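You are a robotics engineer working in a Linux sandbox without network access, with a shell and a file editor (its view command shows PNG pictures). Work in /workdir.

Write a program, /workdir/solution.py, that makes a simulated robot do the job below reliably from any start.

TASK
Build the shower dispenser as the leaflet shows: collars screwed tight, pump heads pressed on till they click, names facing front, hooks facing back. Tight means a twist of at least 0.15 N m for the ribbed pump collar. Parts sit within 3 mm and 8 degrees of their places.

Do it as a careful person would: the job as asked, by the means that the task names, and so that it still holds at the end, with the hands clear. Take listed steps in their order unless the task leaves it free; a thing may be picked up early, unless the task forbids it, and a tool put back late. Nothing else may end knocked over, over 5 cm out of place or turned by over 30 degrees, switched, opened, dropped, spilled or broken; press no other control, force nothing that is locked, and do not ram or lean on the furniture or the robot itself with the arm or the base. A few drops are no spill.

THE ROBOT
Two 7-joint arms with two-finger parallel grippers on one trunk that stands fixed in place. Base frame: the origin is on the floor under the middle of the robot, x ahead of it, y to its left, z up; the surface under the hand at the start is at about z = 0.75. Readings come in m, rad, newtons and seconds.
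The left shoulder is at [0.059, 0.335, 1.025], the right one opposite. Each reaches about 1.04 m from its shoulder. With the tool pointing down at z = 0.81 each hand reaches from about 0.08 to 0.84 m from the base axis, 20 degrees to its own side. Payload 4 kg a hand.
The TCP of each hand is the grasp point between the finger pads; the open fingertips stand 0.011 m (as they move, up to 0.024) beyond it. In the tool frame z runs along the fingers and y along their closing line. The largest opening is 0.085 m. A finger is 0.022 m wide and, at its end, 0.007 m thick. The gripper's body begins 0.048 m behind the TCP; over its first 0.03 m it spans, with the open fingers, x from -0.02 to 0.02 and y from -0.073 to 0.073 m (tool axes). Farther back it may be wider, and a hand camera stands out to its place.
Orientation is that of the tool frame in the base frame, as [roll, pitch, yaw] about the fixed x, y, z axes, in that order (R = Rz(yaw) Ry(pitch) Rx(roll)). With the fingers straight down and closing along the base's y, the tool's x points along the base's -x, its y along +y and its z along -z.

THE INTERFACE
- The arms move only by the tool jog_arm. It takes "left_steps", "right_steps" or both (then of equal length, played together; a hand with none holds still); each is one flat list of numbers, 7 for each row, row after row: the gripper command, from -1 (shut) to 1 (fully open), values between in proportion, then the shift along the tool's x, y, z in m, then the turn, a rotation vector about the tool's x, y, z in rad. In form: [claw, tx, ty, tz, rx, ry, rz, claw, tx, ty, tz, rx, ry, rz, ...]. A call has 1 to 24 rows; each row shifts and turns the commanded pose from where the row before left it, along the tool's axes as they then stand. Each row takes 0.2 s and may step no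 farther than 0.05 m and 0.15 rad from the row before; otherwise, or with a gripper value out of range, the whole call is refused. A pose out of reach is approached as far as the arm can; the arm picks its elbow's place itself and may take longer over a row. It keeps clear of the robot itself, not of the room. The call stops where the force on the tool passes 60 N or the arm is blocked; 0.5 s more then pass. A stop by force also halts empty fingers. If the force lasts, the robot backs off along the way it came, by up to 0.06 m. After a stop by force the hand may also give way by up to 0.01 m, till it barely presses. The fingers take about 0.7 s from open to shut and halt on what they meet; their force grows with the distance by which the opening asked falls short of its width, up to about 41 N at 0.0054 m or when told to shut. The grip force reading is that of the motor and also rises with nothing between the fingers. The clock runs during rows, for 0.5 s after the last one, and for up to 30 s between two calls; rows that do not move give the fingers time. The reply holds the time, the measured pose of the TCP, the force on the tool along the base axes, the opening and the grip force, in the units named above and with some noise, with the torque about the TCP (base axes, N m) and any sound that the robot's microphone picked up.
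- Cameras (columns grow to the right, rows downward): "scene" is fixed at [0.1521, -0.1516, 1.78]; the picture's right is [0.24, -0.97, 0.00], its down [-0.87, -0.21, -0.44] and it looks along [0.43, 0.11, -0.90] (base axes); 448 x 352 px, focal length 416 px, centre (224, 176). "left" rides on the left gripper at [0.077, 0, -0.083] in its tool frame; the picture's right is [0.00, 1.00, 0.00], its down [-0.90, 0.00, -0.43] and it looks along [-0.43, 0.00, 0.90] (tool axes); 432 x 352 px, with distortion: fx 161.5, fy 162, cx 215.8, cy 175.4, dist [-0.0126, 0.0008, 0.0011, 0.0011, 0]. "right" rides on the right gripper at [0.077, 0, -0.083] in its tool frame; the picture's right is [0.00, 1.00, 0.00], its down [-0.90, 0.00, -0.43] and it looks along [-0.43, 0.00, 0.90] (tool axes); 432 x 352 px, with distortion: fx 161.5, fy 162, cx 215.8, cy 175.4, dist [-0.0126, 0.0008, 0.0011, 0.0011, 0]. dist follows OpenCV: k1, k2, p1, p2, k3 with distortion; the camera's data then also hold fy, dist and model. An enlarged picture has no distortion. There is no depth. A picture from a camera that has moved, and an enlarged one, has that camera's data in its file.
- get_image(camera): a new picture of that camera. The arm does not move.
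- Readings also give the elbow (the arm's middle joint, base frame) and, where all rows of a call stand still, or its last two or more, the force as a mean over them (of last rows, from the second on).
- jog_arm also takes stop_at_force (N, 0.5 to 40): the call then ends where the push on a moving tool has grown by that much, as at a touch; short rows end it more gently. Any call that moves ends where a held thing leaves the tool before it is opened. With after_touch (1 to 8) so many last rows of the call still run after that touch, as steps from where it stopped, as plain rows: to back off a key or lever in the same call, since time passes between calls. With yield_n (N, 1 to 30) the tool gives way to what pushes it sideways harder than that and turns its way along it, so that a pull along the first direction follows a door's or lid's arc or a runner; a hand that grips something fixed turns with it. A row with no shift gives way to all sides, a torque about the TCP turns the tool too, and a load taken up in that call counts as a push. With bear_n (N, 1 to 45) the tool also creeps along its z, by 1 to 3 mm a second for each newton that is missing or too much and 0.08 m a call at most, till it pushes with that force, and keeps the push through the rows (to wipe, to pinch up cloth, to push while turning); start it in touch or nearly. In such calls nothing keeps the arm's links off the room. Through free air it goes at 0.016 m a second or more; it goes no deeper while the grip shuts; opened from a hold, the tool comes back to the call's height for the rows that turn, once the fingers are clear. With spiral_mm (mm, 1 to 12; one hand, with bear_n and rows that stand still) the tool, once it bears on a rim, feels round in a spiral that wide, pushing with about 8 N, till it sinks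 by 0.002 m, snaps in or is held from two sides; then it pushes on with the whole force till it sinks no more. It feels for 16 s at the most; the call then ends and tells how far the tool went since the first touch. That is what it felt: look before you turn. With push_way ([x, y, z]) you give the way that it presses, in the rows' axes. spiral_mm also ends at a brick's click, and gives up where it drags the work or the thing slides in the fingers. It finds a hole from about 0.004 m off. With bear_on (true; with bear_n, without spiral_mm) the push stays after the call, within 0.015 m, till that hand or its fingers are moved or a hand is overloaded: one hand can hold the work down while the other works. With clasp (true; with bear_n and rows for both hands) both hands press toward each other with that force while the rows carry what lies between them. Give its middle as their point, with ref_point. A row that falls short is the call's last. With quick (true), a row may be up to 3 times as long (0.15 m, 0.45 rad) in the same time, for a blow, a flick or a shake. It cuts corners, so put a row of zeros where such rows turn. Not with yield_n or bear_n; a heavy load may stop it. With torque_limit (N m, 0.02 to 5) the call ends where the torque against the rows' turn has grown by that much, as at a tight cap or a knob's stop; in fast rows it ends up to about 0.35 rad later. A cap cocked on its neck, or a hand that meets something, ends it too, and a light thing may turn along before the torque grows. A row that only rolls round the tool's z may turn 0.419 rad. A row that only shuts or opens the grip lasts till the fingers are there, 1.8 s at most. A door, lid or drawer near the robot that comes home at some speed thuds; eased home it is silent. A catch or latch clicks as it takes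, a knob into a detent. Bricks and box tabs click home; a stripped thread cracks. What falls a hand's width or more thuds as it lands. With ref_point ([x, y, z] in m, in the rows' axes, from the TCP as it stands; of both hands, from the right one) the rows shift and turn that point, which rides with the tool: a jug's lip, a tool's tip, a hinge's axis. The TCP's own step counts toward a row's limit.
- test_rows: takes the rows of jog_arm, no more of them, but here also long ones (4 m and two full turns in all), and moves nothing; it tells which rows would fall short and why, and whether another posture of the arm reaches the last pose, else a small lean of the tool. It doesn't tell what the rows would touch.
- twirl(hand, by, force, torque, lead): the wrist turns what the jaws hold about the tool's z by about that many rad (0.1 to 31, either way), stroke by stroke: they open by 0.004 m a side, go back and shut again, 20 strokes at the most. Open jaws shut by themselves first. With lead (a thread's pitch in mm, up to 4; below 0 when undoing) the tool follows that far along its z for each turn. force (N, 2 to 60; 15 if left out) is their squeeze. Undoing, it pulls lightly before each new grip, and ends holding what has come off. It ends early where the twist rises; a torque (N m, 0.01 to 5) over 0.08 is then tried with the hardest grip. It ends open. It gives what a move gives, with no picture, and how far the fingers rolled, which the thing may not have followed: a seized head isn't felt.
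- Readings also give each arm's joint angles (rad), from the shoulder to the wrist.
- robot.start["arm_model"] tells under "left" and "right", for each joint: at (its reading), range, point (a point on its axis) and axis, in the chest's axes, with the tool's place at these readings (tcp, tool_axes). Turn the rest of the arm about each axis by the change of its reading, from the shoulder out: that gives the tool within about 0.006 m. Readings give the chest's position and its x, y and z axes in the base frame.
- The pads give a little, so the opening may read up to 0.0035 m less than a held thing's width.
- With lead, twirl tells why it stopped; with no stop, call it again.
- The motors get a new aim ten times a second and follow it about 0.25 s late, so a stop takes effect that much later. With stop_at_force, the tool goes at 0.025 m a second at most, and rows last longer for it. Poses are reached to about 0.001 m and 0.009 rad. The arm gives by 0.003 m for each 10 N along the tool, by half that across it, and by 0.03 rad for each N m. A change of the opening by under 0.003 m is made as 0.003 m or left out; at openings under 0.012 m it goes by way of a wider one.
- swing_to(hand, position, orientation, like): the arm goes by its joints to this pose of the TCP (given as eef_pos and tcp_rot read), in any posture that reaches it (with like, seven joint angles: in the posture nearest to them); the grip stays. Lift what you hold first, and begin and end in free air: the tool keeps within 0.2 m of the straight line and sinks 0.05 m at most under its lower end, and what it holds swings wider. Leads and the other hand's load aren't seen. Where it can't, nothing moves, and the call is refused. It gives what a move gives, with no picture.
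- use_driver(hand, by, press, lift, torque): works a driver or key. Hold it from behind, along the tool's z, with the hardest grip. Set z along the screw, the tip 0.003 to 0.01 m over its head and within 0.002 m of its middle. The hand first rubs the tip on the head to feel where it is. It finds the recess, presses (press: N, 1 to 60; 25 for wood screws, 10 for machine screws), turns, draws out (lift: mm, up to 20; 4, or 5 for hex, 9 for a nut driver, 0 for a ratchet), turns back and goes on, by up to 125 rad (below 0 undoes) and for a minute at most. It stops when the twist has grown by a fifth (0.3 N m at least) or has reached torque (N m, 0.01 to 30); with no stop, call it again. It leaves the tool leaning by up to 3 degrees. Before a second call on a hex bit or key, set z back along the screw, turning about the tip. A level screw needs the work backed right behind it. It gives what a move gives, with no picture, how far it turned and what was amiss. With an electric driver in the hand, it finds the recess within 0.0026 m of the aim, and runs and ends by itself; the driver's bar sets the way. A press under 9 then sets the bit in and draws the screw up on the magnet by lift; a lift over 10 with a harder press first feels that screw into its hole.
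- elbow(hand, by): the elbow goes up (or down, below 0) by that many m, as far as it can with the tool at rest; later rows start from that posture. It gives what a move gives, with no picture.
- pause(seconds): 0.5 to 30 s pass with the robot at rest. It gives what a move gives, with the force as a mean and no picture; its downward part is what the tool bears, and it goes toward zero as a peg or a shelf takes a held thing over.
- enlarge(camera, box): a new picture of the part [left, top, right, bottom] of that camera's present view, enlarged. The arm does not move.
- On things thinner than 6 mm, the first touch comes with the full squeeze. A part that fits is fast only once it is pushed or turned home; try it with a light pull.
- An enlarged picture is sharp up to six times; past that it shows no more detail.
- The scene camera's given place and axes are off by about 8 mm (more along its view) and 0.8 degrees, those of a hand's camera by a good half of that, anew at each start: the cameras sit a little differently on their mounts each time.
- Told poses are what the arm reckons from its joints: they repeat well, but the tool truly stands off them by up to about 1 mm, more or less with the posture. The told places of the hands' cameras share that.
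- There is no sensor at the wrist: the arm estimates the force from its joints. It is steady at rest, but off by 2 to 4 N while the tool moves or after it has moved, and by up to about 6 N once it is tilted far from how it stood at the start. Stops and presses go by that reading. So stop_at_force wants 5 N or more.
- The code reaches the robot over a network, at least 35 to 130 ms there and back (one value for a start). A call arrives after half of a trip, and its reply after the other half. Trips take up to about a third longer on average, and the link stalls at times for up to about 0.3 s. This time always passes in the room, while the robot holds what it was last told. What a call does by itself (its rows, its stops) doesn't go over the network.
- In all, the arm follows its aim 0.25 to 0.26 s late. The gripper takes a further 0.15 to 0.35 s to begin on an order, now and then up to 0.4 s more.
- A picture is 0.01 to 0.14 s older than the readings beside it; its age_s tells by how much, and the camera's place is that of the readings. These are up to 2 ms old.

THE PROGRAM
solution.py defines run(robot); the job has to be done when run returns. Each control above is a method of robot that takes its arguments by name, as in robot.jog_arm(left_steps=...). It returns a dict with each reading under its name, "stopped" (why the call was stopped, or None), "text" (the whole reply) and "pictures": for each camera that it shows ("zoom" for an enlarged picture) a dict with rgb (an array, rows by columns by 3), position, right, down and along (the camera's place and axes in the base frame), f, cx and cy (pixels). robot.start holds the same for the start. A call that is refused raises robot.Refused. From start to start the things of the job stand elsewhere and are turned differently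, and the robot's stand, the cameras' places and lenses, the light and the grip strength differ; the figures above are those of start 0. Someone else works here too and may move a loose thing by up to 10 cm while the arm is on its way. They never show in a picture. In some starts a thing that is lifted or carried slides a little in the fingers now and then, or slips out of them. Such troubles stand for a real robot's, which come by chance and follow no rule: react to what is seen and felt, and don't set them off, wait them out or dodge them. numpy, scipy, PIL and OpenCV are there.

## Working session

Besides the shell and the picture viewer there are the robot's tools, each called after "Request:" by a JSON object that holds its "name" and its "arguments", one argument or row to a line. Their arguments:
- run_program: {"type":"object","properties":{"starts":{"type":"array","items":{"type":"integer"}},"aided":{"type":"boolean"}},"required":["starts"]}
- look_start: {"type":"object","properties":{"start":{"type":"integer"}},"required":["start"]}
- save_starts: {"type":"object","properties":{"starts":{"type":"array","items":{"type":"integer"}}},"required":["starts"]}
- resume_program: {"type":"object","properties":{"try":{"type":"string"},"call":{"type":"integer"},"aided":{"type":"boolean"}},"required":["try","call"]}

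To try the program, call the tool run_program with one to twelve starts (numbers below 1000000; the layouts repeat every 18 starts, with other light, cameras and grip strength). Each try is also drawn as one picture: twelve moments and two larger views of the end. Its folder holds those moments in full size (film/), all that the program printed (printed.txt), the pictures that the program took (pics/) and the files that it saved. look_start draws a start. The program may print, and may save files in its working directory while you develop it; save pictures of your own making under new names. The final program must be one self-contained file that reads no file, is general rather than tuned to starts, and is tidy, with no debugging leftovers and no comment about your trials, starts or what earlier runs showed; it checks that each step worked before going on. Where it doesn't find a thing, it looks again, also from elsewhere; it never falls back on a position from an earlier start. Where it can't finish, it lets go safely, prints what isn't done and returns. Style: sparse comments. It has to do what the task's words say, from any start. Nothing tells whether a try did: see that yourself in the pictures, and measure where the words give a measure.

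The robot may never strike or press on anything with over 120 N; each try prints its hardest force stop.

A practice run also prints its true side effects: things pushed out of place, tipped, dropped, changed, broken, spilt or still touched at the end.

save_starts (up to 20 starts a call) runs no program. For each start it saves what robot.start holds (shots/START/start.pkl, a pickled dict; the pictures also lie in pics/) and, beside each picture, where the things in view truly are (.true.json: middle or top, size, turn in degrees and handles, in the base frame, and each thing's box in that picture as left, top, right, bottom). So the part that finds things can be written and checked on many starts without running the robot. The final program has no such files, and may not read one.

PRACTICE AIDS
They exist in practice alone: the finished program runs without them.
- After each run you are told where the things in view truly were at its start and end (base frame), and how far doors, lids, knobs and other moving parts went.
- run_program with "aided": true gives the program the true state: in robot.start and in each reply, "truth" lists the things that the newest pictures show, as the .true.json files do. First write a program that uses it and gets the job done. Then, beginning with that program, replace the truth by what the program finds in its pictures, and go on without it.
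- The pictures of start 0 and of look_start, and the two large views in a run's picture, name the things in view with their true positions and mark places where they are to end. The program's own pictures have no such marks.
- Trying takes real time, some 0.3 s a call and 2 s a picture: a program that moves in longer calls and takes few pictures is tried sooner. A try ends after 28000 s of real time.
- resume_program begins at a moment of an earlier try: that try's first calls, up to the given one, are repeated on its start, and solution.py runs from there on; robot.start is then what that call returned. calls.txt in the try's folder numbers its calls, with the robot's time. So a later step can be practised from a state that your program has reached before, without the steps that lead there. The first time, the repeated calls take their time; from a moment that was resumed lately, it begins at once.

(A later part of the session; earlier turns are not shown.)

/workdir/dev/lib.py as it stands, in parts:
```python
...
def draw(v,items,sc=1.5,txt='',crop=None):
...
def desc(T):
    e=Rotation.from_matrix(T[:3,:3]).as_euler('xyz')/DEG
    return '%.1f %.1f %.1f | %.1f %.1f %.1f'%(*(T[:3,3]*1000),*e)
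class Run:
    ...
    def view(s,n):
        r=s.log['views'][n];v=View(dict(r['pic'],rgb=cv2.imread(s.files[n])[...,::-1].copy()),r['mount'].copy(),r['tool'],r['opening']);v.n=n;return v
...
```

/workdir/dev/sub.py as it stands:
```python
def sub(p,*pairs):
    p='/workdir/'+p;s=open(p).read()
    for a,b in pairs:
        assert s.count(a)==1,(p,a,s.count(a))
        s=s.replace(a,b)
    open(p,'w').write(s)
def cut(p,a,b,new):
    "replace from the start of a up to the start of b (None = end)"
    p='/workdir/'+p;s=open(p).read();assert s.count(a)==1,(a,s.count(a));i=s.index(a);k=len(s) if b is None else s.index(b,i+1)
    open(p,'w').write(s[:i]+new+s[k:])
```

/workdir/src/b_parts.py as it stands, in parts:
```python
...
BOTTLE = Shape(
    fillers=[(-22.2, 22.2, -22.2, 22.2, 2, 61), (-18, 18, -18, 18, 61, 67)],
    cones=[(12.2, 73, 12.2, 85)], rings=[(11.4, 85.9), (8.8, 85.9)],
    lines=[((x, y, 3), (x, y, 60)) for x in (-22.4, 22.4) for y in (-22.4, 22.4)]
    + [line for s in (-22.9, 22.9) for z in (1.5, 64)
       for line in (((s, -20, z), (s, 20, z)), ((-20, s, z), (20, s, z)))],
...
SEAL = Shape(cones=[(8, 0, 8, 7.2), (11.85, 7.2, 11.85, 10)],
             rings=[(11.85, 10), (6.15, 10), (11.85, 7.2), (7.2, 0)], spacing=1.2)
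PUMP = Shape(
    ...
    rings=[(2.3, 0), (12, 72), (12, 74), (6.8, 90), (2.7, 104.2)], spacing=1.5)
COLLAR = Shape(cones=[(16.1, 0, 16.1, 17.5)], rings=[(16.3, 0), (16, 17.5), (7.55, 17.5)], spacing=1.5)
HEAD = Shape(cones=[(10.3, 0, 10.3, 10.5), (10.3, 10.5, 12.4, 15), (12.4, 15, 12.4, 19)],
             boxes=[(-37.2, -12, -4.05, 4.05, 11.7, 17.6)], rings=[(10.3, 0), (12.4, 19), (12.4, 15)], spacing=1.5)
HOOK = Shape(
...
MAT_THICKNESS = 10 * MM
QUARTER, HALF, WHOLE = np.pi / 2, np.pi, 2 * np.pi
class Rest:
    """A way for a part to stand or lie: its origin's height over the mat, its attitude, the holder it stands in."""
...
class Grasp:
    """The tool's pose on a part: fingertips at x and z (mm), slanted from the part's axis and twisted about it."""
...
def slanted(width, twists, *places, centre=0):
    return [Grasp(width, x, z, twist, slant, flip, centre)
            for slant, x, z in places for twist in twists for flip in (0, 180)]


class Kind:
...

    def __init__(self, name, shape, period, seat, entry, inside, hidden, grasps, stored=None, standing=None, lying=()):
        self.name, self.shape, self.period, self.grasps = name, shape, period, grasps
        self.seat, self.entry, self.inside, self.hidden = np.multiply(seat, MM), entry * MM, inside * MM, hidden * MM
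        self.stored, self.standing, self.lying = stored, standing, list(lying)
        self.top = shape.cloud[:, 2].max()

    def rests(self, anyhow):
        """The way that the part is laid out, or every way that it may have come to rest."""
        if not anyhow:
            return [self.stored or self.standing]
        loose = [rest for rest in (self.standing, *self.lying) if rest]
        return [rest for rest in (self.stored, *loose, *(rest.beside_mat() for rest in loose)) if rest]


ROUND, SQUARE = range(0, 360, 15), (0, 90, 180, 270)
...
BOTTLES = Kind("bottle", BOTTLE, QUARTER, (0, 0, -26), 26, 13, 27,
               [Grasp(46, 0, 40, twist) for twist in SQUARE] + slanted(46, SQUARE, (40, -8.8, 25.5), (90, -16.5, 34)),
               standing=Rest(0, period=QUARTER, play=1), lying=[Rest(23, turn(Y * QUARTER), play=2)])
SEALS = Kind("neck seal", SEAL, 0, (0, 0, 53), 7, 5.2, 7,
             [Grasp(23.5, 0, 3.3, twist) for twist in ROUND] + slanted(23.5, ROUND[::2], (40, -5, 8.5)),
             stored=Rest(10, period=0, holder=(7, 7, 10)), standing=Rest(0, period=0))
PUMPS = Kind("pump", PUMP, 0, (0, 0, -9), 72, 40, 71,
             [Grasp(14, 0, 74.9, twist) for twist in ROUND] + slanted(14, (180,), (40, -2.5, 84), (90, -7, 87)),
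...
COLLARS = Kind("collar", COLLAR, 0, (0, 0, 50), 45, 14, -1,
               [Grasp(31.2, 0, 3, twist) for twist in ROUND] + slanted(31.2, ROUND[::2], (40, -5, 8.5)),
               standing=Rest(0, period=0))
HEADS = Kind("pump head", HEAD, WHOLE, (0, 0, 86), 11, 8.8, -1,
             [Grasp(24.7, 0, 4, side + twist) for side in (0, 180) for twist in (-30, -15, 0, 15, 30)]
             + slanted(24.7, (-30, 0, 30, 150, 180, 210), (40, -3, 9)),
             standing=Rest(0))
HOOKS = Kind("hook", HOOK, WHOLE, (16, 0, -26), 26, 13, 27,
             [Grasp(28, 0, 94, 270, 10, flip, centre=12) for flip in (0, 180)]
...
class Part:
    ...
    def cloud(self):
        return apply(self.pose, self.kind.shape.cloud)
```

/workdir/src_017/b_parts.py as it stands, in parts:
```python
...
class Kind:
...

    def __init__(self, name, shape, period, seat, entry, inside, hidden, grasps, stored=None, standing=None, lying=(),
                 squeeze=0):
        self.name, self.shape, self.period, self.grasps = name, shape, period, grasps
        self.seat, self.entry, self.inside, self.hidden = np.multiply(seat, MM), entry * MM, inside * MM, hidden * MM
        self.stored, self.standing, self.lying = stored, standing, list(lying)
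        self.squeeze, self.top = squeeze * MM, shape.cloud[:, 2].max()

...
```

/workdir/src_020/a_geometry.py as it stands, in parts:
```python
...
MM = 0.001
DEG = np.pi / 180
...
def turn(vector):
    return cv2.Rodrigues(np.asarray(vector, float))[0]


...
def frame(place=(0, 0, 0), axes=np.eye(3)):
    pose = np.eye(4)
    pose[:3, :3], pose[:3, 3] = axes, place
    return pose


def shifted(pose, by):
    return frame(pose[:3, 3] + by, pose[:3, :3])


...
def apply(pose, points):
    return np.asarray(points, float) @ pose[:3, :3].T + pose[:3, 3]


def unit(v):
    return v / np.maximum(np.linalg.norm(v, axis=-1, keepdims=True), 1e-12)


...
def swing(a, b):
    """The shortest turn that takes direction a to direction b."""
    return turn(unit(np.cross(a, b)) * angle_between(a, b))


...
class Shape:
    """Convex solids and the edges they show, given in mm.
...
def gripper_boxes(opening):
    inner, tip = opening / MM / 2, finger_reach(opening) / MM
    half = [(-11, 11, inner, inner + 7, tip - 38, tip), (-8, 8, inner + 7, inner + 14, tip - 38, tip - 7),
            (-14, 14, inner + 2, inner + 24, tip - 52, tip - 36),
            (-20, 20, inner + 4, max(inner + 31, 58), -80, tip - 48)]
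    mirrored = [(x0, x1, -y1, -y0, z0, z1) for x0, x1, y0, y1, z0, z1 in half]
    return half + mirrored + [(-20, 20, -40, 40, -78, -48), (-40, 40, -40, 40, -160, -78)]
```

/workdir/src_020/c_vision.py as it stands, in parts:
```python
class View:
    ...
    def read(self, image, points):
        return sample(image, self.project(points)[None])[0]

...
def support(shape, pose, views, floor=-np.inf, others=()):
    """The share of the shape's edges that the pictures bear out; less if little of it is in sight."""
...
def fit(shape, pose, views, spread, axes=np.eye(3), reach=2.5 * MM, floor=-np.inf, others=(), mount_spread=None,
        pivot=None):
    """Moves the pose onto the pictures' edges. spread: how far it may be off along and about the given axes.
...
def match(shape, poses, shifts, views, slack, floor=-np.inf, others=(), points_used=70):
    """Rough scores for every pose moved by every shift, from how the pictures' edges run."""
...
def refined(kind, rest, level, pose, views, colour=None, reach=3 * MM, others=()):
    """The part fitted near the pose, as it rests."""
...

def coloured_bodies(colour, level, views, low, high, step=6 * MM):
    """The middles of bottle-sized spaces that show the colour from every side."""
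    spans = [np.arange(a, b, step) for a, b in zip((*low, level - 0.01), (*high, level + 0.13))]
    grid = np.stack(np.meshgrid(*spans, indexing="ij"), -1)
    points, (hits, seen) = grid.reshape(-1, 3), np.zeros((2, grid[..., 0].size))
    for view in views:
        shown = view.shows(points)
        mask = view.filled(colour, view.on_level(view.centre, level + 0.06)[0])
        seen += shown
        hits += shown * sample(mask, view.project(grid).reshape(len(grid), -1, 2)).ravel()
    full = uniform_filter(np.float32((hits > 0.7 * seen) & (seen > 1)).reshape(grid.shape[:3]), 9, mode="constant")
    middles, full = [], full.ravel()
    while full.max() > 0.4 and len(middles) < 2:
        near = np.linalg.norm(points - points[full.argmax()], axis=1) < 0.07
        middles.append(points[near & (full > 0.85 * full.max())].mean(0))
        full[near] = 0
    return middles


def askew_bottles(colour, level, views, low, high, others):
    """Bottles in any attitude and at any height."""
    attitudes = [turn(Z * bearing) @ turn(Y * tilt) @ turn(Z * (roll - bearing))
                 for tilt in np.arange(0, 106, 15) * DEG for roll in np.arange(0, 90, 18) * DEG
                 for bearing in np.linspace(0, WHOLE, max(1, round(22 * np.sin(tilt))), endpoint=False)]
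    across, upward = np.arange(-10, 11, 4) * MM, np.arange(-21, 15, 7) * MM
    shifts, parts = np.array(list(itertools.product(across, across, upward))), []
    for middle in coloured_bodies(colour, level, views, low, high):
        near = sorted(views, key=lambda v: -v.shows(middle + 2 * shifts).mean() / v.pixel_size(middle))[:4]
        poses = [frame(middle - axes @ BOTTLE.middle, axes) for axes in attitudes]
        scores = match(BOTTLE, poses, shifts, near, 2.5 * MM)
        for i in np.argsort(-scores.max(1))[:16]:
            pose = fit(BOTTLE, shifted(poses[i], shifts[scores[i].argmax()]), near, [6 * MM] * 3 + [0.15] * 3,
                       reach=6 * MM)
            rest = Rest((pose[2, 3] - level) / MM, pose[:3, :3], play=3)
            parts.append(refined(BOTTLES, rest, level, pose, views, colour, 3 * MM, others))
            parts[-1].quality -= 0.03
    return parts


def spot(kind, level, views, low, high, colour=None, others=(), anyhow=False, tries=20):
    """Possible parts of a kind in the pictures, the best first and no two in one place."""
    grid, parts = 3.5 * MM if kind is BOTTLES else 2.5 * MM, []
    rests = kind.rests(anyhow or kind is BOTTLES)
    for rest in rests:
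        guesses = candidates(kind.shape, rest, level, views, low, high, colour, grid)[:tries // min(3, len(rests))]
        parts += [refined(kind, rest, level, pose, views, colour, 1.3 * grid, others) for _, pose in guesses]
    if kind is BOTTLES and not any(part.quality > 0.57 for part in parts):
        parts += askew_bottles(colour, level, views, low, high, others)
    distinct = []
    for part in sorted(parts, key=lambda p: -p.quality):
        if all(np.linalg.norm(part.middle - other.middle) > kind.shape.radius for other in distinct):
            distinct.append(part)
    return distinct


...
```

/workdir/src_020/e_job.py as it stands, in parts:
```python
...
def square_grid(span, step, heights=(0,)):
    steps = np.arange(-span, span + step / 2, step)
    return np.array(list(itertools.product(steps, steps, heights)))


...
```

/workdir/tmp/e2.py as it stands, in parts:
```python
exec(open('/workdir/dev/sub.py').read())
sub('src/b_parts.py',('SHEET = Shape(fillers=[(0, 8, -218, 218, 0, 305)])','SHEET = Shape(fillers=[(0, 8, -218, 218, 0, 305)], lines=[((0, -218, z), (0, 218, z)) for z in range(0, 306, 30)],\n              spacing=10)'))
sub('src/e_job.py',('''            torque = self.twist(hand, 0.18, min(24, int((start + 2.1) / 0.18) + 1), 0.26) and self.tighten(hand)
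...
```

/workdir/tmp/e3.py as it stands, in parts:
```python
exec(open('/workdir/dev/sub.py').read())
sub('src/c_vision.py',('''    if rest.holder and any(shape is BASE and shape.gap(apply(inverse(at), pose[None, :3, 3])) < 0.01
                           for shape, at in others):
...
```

View /workdir/tmp/a.png

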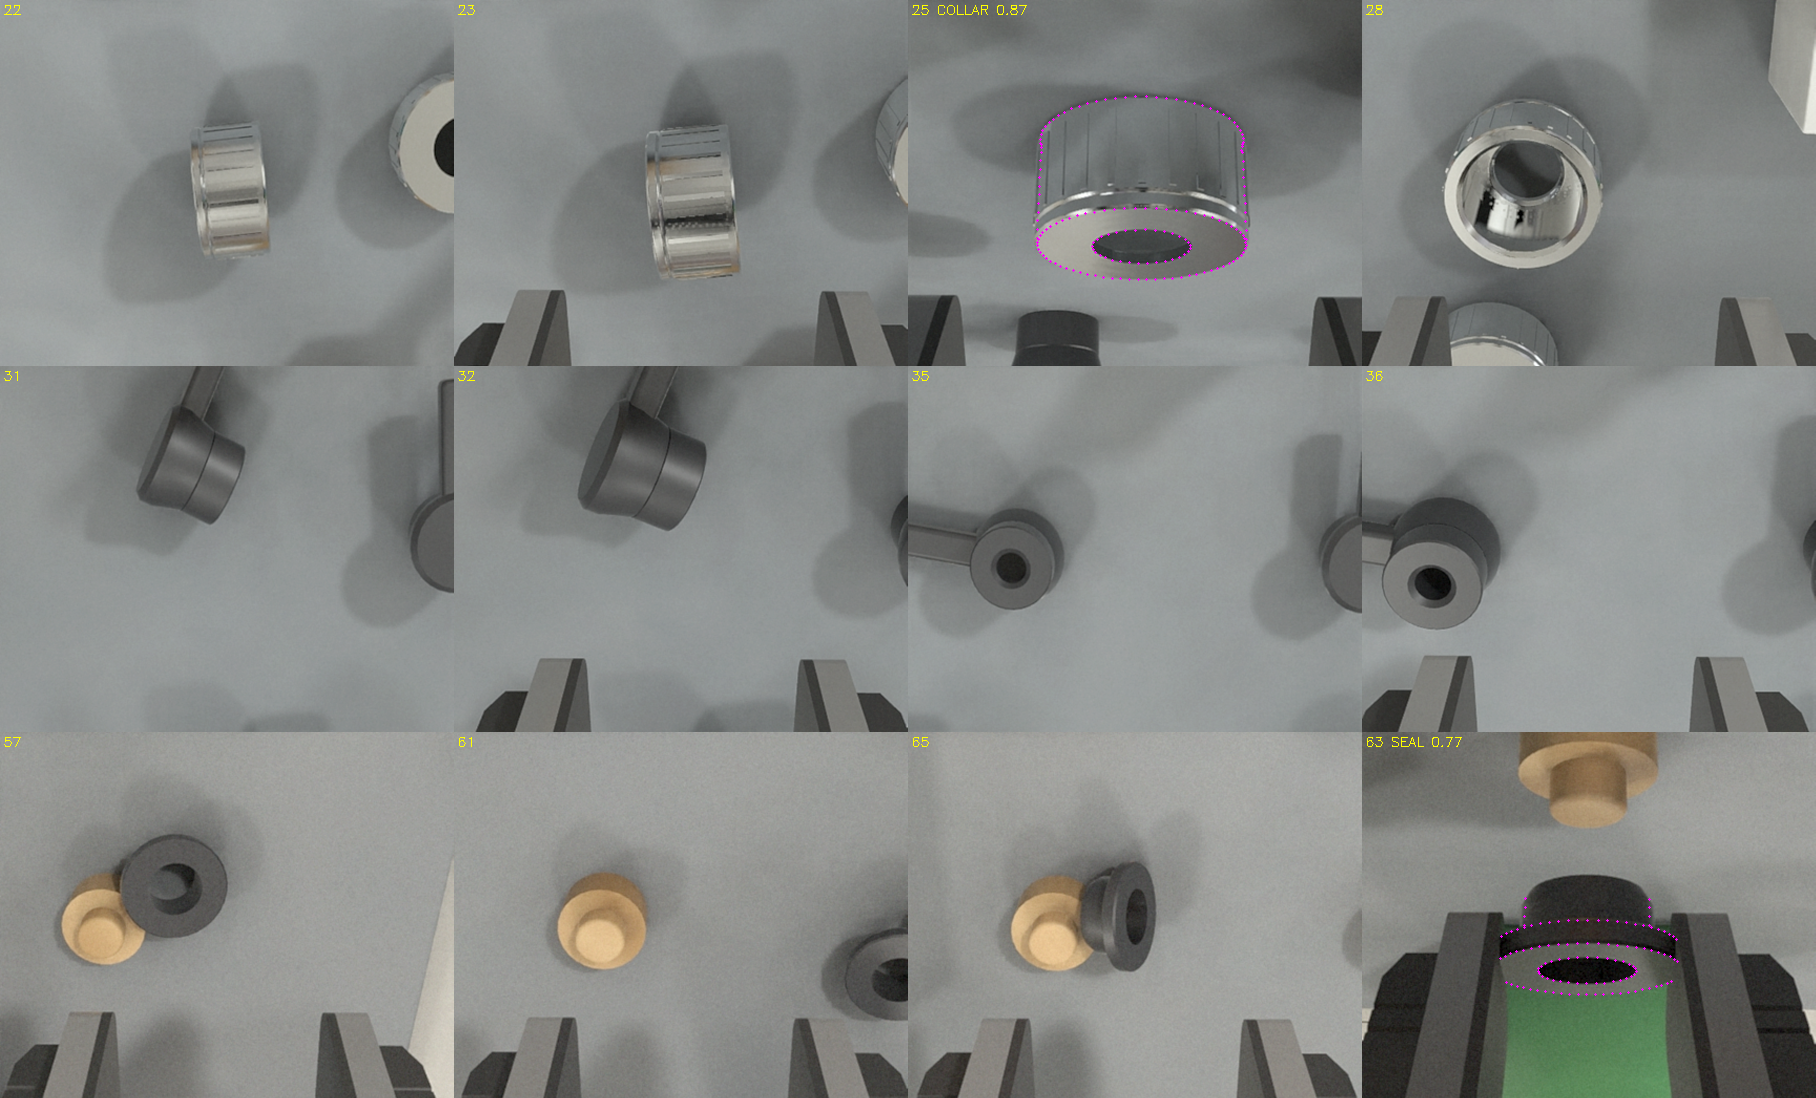

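```bash
cd /workdir && cat > tmp/t.py <<'E'
exec(open('/workdir/dev/lib.py').read())
r=Run('021_start1');ims=[]
def free(shape,ns,at,atts):
    V=[r.view(n) for n in ns];poses=[frame(np.array(at)-A@shape.middle,A) for A in atts];sh=square_grid(.03,.002)
    sc=match(shape,poses,sh,V,1.2*MM);best=[]
    for i in np.argsort(-sc.max(1))[:12]:
        p=fit(shape,shifted(poses[i],sh[sc[i].argmax()]),V,[4*MM,4*MM,2*MM,.15,.15,.15],reach=4*MM);best.append((support(shape,p,V),p))
    q,p=max(best,key=lambda b:b[0]);print(ns,'%.2f'%q,desc(p),'up in part',p[2,:3],'low %.1f'%(apply(p,shape.cloud)[:,2].min()*1000))
    ims.append(draw(V[-1],[(shape,p)],1.2))
Y_=[turn(Z*a*DEG) for a in range(0,360,8)]
free(HEAD,[31,32],[.50,-.35,.771],[y@turn(X*s*82*DEG)@turn(Z*s*t*DEG) for y in Y_ for s in(1,-1) for t in (-13,0,13)])
free(HEAD,[35,36],[.52,-.29,.77],[y@turn(X*HALF) for y in Y_])
free(COLLAR,[22,23],[.594,-.355,.776],[y@turn(Y*QUARTER) for y in Y_])
free(SEAL,[64,65],[.531,.169,.769],[y@turn(Y*68*DEG) for y in Y_])
cv2.imwrite('/workdir/tmp/a.png',np.hstack(ims))
E
OMP_NUM_THREADS=1 python3 tmp/t.py; for r in 108 125; do grep -n -B3 -A6 "isn't where" runs/020_start$r/log.txt | head -14 | cut -c1-170; done; sed -n 1,60p src/a_geometry.py
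```

```text
[31, 32] 0.53 500.2 -352.2 770.2 | 78.5 -11.2 -30.4 up in part [0.19 0.96 0.2 ] low 760.2
[35, 36] 0.68 520.9 -306.2 779.8 | -179.3 0.5 79.2 up in part [-0.01 -0.01 -1.  ] low 760.6
[22, 23] 0.68 594.4 -362.4 774.1 | 2.6 89.6 92.8 up in part [-1.    0.    0.01] low 757.8
[64, 65] 0.75 530.7 163.9 767.2 | 13.4 68.3 112.1 up in part [-0.93  0.09  0.36] low 758.7
238-491/106   screw over -4.4
239-495/106 *mount_part r pump head 1 t=957
240-495/106  *pick r pump head[521.3 -314.7 760.8|0.0 0.1 -0.5]q0.63 t=957
241:498/107    !! look_closely the pump head isn't where it was w36.7 [521.2 -314.5 819.3|179.9 0.1 179.2]
242:498/107   !! pick the pump head isn't where it was w36.7 [521.2 -314.5 819.3|179.9 0.1 179.2]
243-499/107  *search r pump head None [ 521.2 -314.5  819.3] 0.2050 t=964
244-499/107   *survey r [ 381.2 -454.5] [ 661.2 -174.5] 0.2050 pump head t=964
245-508/111    spot 9.9s (pump head[586.3 -365.7 761.1|-0.0 -0.0 25.8]q0.61 pump head[521.2 -394.7 750.3|-0.0 0.0 0.3]q0.42 pump head[440.9 -392.6 750.6|-0.0 -0.0 117.2]q
246-508/111  *pick r pump head[586.3 -365.7 761.1|-0.0 -0.0 25.8]q0.61 t=977
247-511/112   look_closely pump head[586.4 -365.9 761.0|-0.0 -0.0 25.9]q0.72 -> None
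248-517/113   LIH pump head q0.66 [0.5 0.4 28.7|-179.8 0.2 150.0] w24.9
248-519/110   inspect pump head[541.4 95.3 879.9|-0.1 -0.0 -0.1]q0.77 -> True
249-519/110 *mount_part r pump head 0 t=986
250-519/110  *pick r pump head[520.0 -244.7 760.6|0.0 0.0 0.1]q0.63 t=986
251:522/111    !! look_closely the pump head isn't where it was w36.8 [521.0 -244.1 818.4|179.8 0.2 -179.7]
252:522/111   !! pick the pump head isn't where it was w36.8 [521.0 -244.1 818.4|179.8 0.2 -179.7]
253-523/111  *search r pump head None [ 521.  -244.1  818.4] 0.2050 t=994
254-523/111   *survey r [ 381.  -384.1] [ 661.  -104.1] 0.2050 pump head t=994
255-532/115    spot 10.6s (pump head[484.9 -190.6 760.6|-0.0 0.0 -15.1]q0.60 pump head[520.3 -324.2 750.1|0.0 0.0 0.7]q0.40 pump head[439.0 -242.3 750.0|0.0 -0.0 89.2]q0.
256-532/115  *pick r pump head[484.9 -190.6 760.6|-0.0 0.0 -15.1]q0.60 t=1006
257-535/116   look_closely pump head[484.1 -191.0 760.6|0.0 0.0 -15.1]q0.73 -> None
258-541/117   LIH pump head q0.71 [-0.0 -0.2 28.2|-179.8 0.2 -164.8] w24.0
"""Builds the shower dispenser. Things are found by fitting their edges to hand-camera pictures."""
import itertools

import cv2
import numpy as np
from scipy.ndimage import uniform_filter
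from scipy.optimize import least_squares
from scipy.spatial.distance import cdist
from scipy.spatial.transform import Rotation

MM = 0.001
DEG = np.pi / 180
X, Y, Z = np.eye(3)
DOWN = np.diag([-1.0, 1.0, -1.0])


class Trouble(Exception):
    """The job can't go on."""


class Lost(Trouble):
    """A step went amiss; the part may be looked for and taken again."""


class Slipped(Lost):
    """The held part has left the fingers."""


def turn(vector):
    return cv2.Rodrigues(np.asarray(vector, float))[0]


def turn_vector(matrix):
    return Rotation.from_matrix(matrix).as_rotvec()


def frame(place=(0, 0, 0), axes=np.eye(3)):
    pose = np.eye(4)
    pose[:3, :3], pose[:3, 3] = axes, place
    return pose


def shifted(pose, by):
    return frame(pose[:3, 3] + by, pose[:3, :3])


def inverse(pose):
    return frame(-pose[:3, :3].T @ pose[:3, 3], pose[:3, :3].T)


def apply(pose, points):
    return np.asarray(points, float) @ pose[:3, :3].T + pose[:3, 3]


def unit(v):
    return v / np.maximum(np.linalg.norm(v, axis=-1, keepdims=True), 1e-12)


def wrap(angle, period=2 * np.pi):
    return (angle + period / 2) % period - period / 2
```

View /workdir/tmp/a.png

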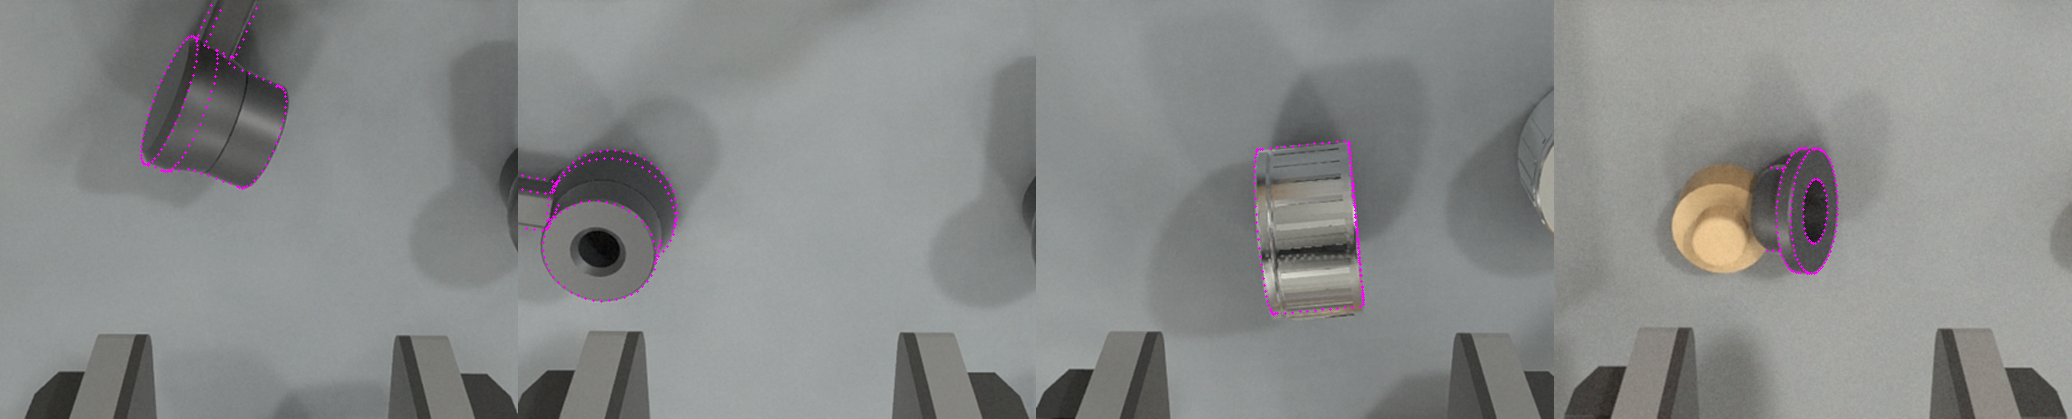

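```bash
cd /workdir && cat > tmp/e.py <<'E'
exec(open('/workdir/dev/sub.py').read())
sub('src/a_geometry.py',('import itertools\n','import functools\nimport itertools\n'),
('''    return half + mirrored + [(-20, 20, -40, 40, -78, -48), (-40, 40, -40, 40, -160, -78)]
''','''    return half + mirrored + [(-20, 20, -40, 40, -98, -48)]


@functools.lru_cache(maxsize=32)
def gripper(opening, sweep=0):
    """The hand with its camera and wrist, and the room that they sweep on a way in of so many mm."""
    behind = [(-56, -20, -20, 20, -120, -83), (38, 101, -17, 17, -128, -81), (35, 78, -50, 50, -172, -138),
              (-38, 38, -38, 38, -320, -96)]
    return Shape(boxes=np.subtract(gripper_boxes(opening) + behind, (0, 0, 0, 0, sweep, 0)), spacing=8)
'''))
sub('src/b_parts.py',
('rings=[(11.85, 10), (6.15, 10), (11.85, 7.2), (7.2, 0)], spacing=1.2)','rings=[(11.85, 10), (6.15, 10), (11.85, 7.2), (7.2, 0), (6, 0)], spacing=1.2)'),
('rings=[(16.3, 0), (16, 17.5), (7.55, 17.5)], spacing=1.5)','rings=[(16.3, 0), (13.2, 0), (16, 17.5), (7.55, 17.5)], spacing=1.5)'),
('''             boxes=[(-37.2, -12, -4.05, 4.05, 11.7, 17.6)], rings=[(10.3, 0), (12.4, 19), (12.4, 15)], spacing=1.5)''',
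'''             boxes=[(-37.2, -12, -4.05, 4.05, 11.7, 17.6)], rings=[(10.3, 0), (4.9, 0), (12.4, 19), (12.4, 15)],
             spacing=1.5)'''),
('''stored=None, standing=None, lying=()):''','''stored=None, standing=None, lying=(),
                 upturned=None):'''),
('''        self.stored, self.standing, self.lying = stored, standing, list(lying)
''','''        self.stored, self.standing, self.lying, self.upturned = stored, standing, list(lying), upturned
'''),
('(self.standing, *self.lying) if rest]','(self.standing, *self.lying, self.upturned) if rest]'),
('''             [Grasp(23.5, 0, 3.3, twist) for twist in ROUND] + slanted(23.5, ROUND[::2], (40, -5, 8.5)),
             stored=Rest(10, period=0, holder=(7, 7, 10)), standing=Rest(0, period=0))
''','''             [Grasp(23.5, 0, 3.3, twist) for twist in ROUND] + slanted(23.5, ROUND[::2], (40, -4, 8.5))
             + slanted(23.5, (180,), (80, -7.5, 10)) + slanted(16, ROUND[::2], (135, -6.8, -2)),
             stored=Rest(10, period=0, holder=(7, 7, 10)), standing=Rest(0, period=0),
             lying=[Rest(7.3, turn(Y * 68 * DEG), play=2), Rest(10, turn(Y * 80 * DEG), play=5)],
             upturned=Rest(10, turn(X * HALF), 0))
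'''),
('''               [Grasp(31.2, 0, 3, twist) for twist in ROUND] + slanted(31.2, ROUND[::2], (40, -5, 8.5)),
               standing=Rest(0, period=0))
''','''               [Grasp(31.2, 0, 3, twist) for twist in ROUND] + slanted(31.2, (180,), (90, -8, 8.8))
               + slanted(31.2, ROUND[::2], (40, -5, 8.5), (140, -5, 9)),
               standing=Rest(0, period=0), lying=[Rest(16.2, turn(Y * QUARTER))],
               upturned=Rest(17.5, turn(X * HALF), 0))
'''),
('''             + slanted(24.7, (-30, 0, 30, 150, 180, 210), (40, -3, 9)),
             standing=Rest(0))
''','''             + slanted(24.7, (-30, 0, 30, 150, 180, 210), (40, -3, 9)) + slanted(20.6, (-79, 79), (135, -5.5, 2.2))
             + slanted(49.6, (-79, 79), (40, -1.3, 10), (80, -6.6, 15), centre=-12.6),
             standing=Rest(0), lying=[Rest(10.2, swing(unit([0.19, side, 0.2]), Z), play=2) for side in (0.96, -0.96)],
             upturned=Rest(19, turn(X * HALF), play=1))
'''))
cut('src/c_vision.py','''            pose = fit(BOTTLE, shifted(poses[i], shifts[scores[i].argmax()]), near,''','''    return parts


def spot(''','''            parts.append(askew(BOTTLES, level, shifted(poses[i], shifts[scores[i].argmax()]), near, colour, others))
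''')
sub('src/c_vision.py',('''def coloured_bodies(''','''def askew(kind, level, pose, views, colour, others):
    """The part fitted near the pose, leaning on something or propped up by it."""
    pose = fit(kind.shape, pose, views, [6 * MM] * 3 + [0.15] * 3, reach=6 * MM)
    rest = Rest((pose[2, 3] - level) / MM, pose[:3, :3], play=3)
    part = refined(kind, rest, level, pose, views, colour, 3 * MM, others)
    part.quality -= 0.03 if -MAT_THICKNESS - 3 * MM < part.cloud[:, 2].min() - level < 0.04 else 1
    return part


def coloured_bodies('''),
('''    if kind is BOTTLES and not any(part.quality > 0.57 for part in parts):
        parts += askew_bottles(colour, level, views, low, high, others)
''','''    if kind is BOTTLES and not any(part.quality > 0.57 for part in parts):
        parts += askew_bottles(colour, level, views, low, high, others)
    elif anyhow:
        likely = sorted((p for p in parts if not p.rest.holder), key=lambda p: -p.quality)[:10]
        parts += [askew(kind, level, p.pose, views, colour, others) for p in likely]
'''))
E
cat dev/sub.py; python3 tmp/e.py; sed -n '/^def askew_bottles/,/^def spot/p' src/c_vision.py; grep -n "def swing" -A6 src/a_geometry.py
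```

```text
def sub(p,*pairs):
    p='/workdir/'+p;s=open(p).read()
    for a,b in pairs:
        assert s.count(a)==1,(p,a,s.count(a))
        s=s.replace(a,b)
    open(p,'w').write(s)
def cut(p,a,b,new):
    "replace from the start of a up to the start of b (None = end)"
    p='/workdir/'+p;s=open(p).read();assert s.count(a)==1,(a,s.count(a));i=s.index(a);k=len(s) if b is None else s.index(b,i+1)
    open(p,'w').write(s[:i]+new+s[k:])
def askew_bottles(colour, level, views, low, high, others):
    """Bottles in any attitude and at any height."""
    attitudes = [turn(Z * bearing) @ turn(Y * tilt) @ turn(Z * (roll - bearing))
                 for tilt in np.arange(0, 106, 15) * DEG for roll in np.arange(0, 90, 18) * DEG
                 for bearing in np.linspace(0, WHOLE, max(1, round(22 * np.sin(tilt))), endpoint=False)]
    across, upward = np.arange(-10, 11, 4) * MM, np.arange(-21, 15, 7) * MM
    shifts, parts = np.array(list(itertools.product(across, across, upward))), []
    for middle in coloured_bodies(colour, level, views, low, high):
        near = sorted(views, key=lambda v: -v.shows(middle + 2 * shifts).mean() / v.pixel_size(middle))[:4]
        poses = [frame(middle - axes @ BOTTLE.middle, axes) for axes in attitudes]
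        scores = match(BOTTLE, poses, shifts, near, 2.5 * MM)
        for i in np.argsort(-scores.max(1))[:16]:
            parts.append(askew(BOTTLES, level, shifted(poses[i], shifts[scores[i].argmax()]), near, colour, others))
    return parts


def spot(kind, level, views, low, high, colour=None, others=(), anyhow=False, tries=20):
68:def swing(a, b):
69-    """The shortest turn that takes direction a to direction b."""
70-    return turn(unit(np.cross(a, b)) * angle_between(a, b))
71-
72-
73-def heading(axes):
74-    return np.arctan2(axes[1, 0], axes[0, 0])
```

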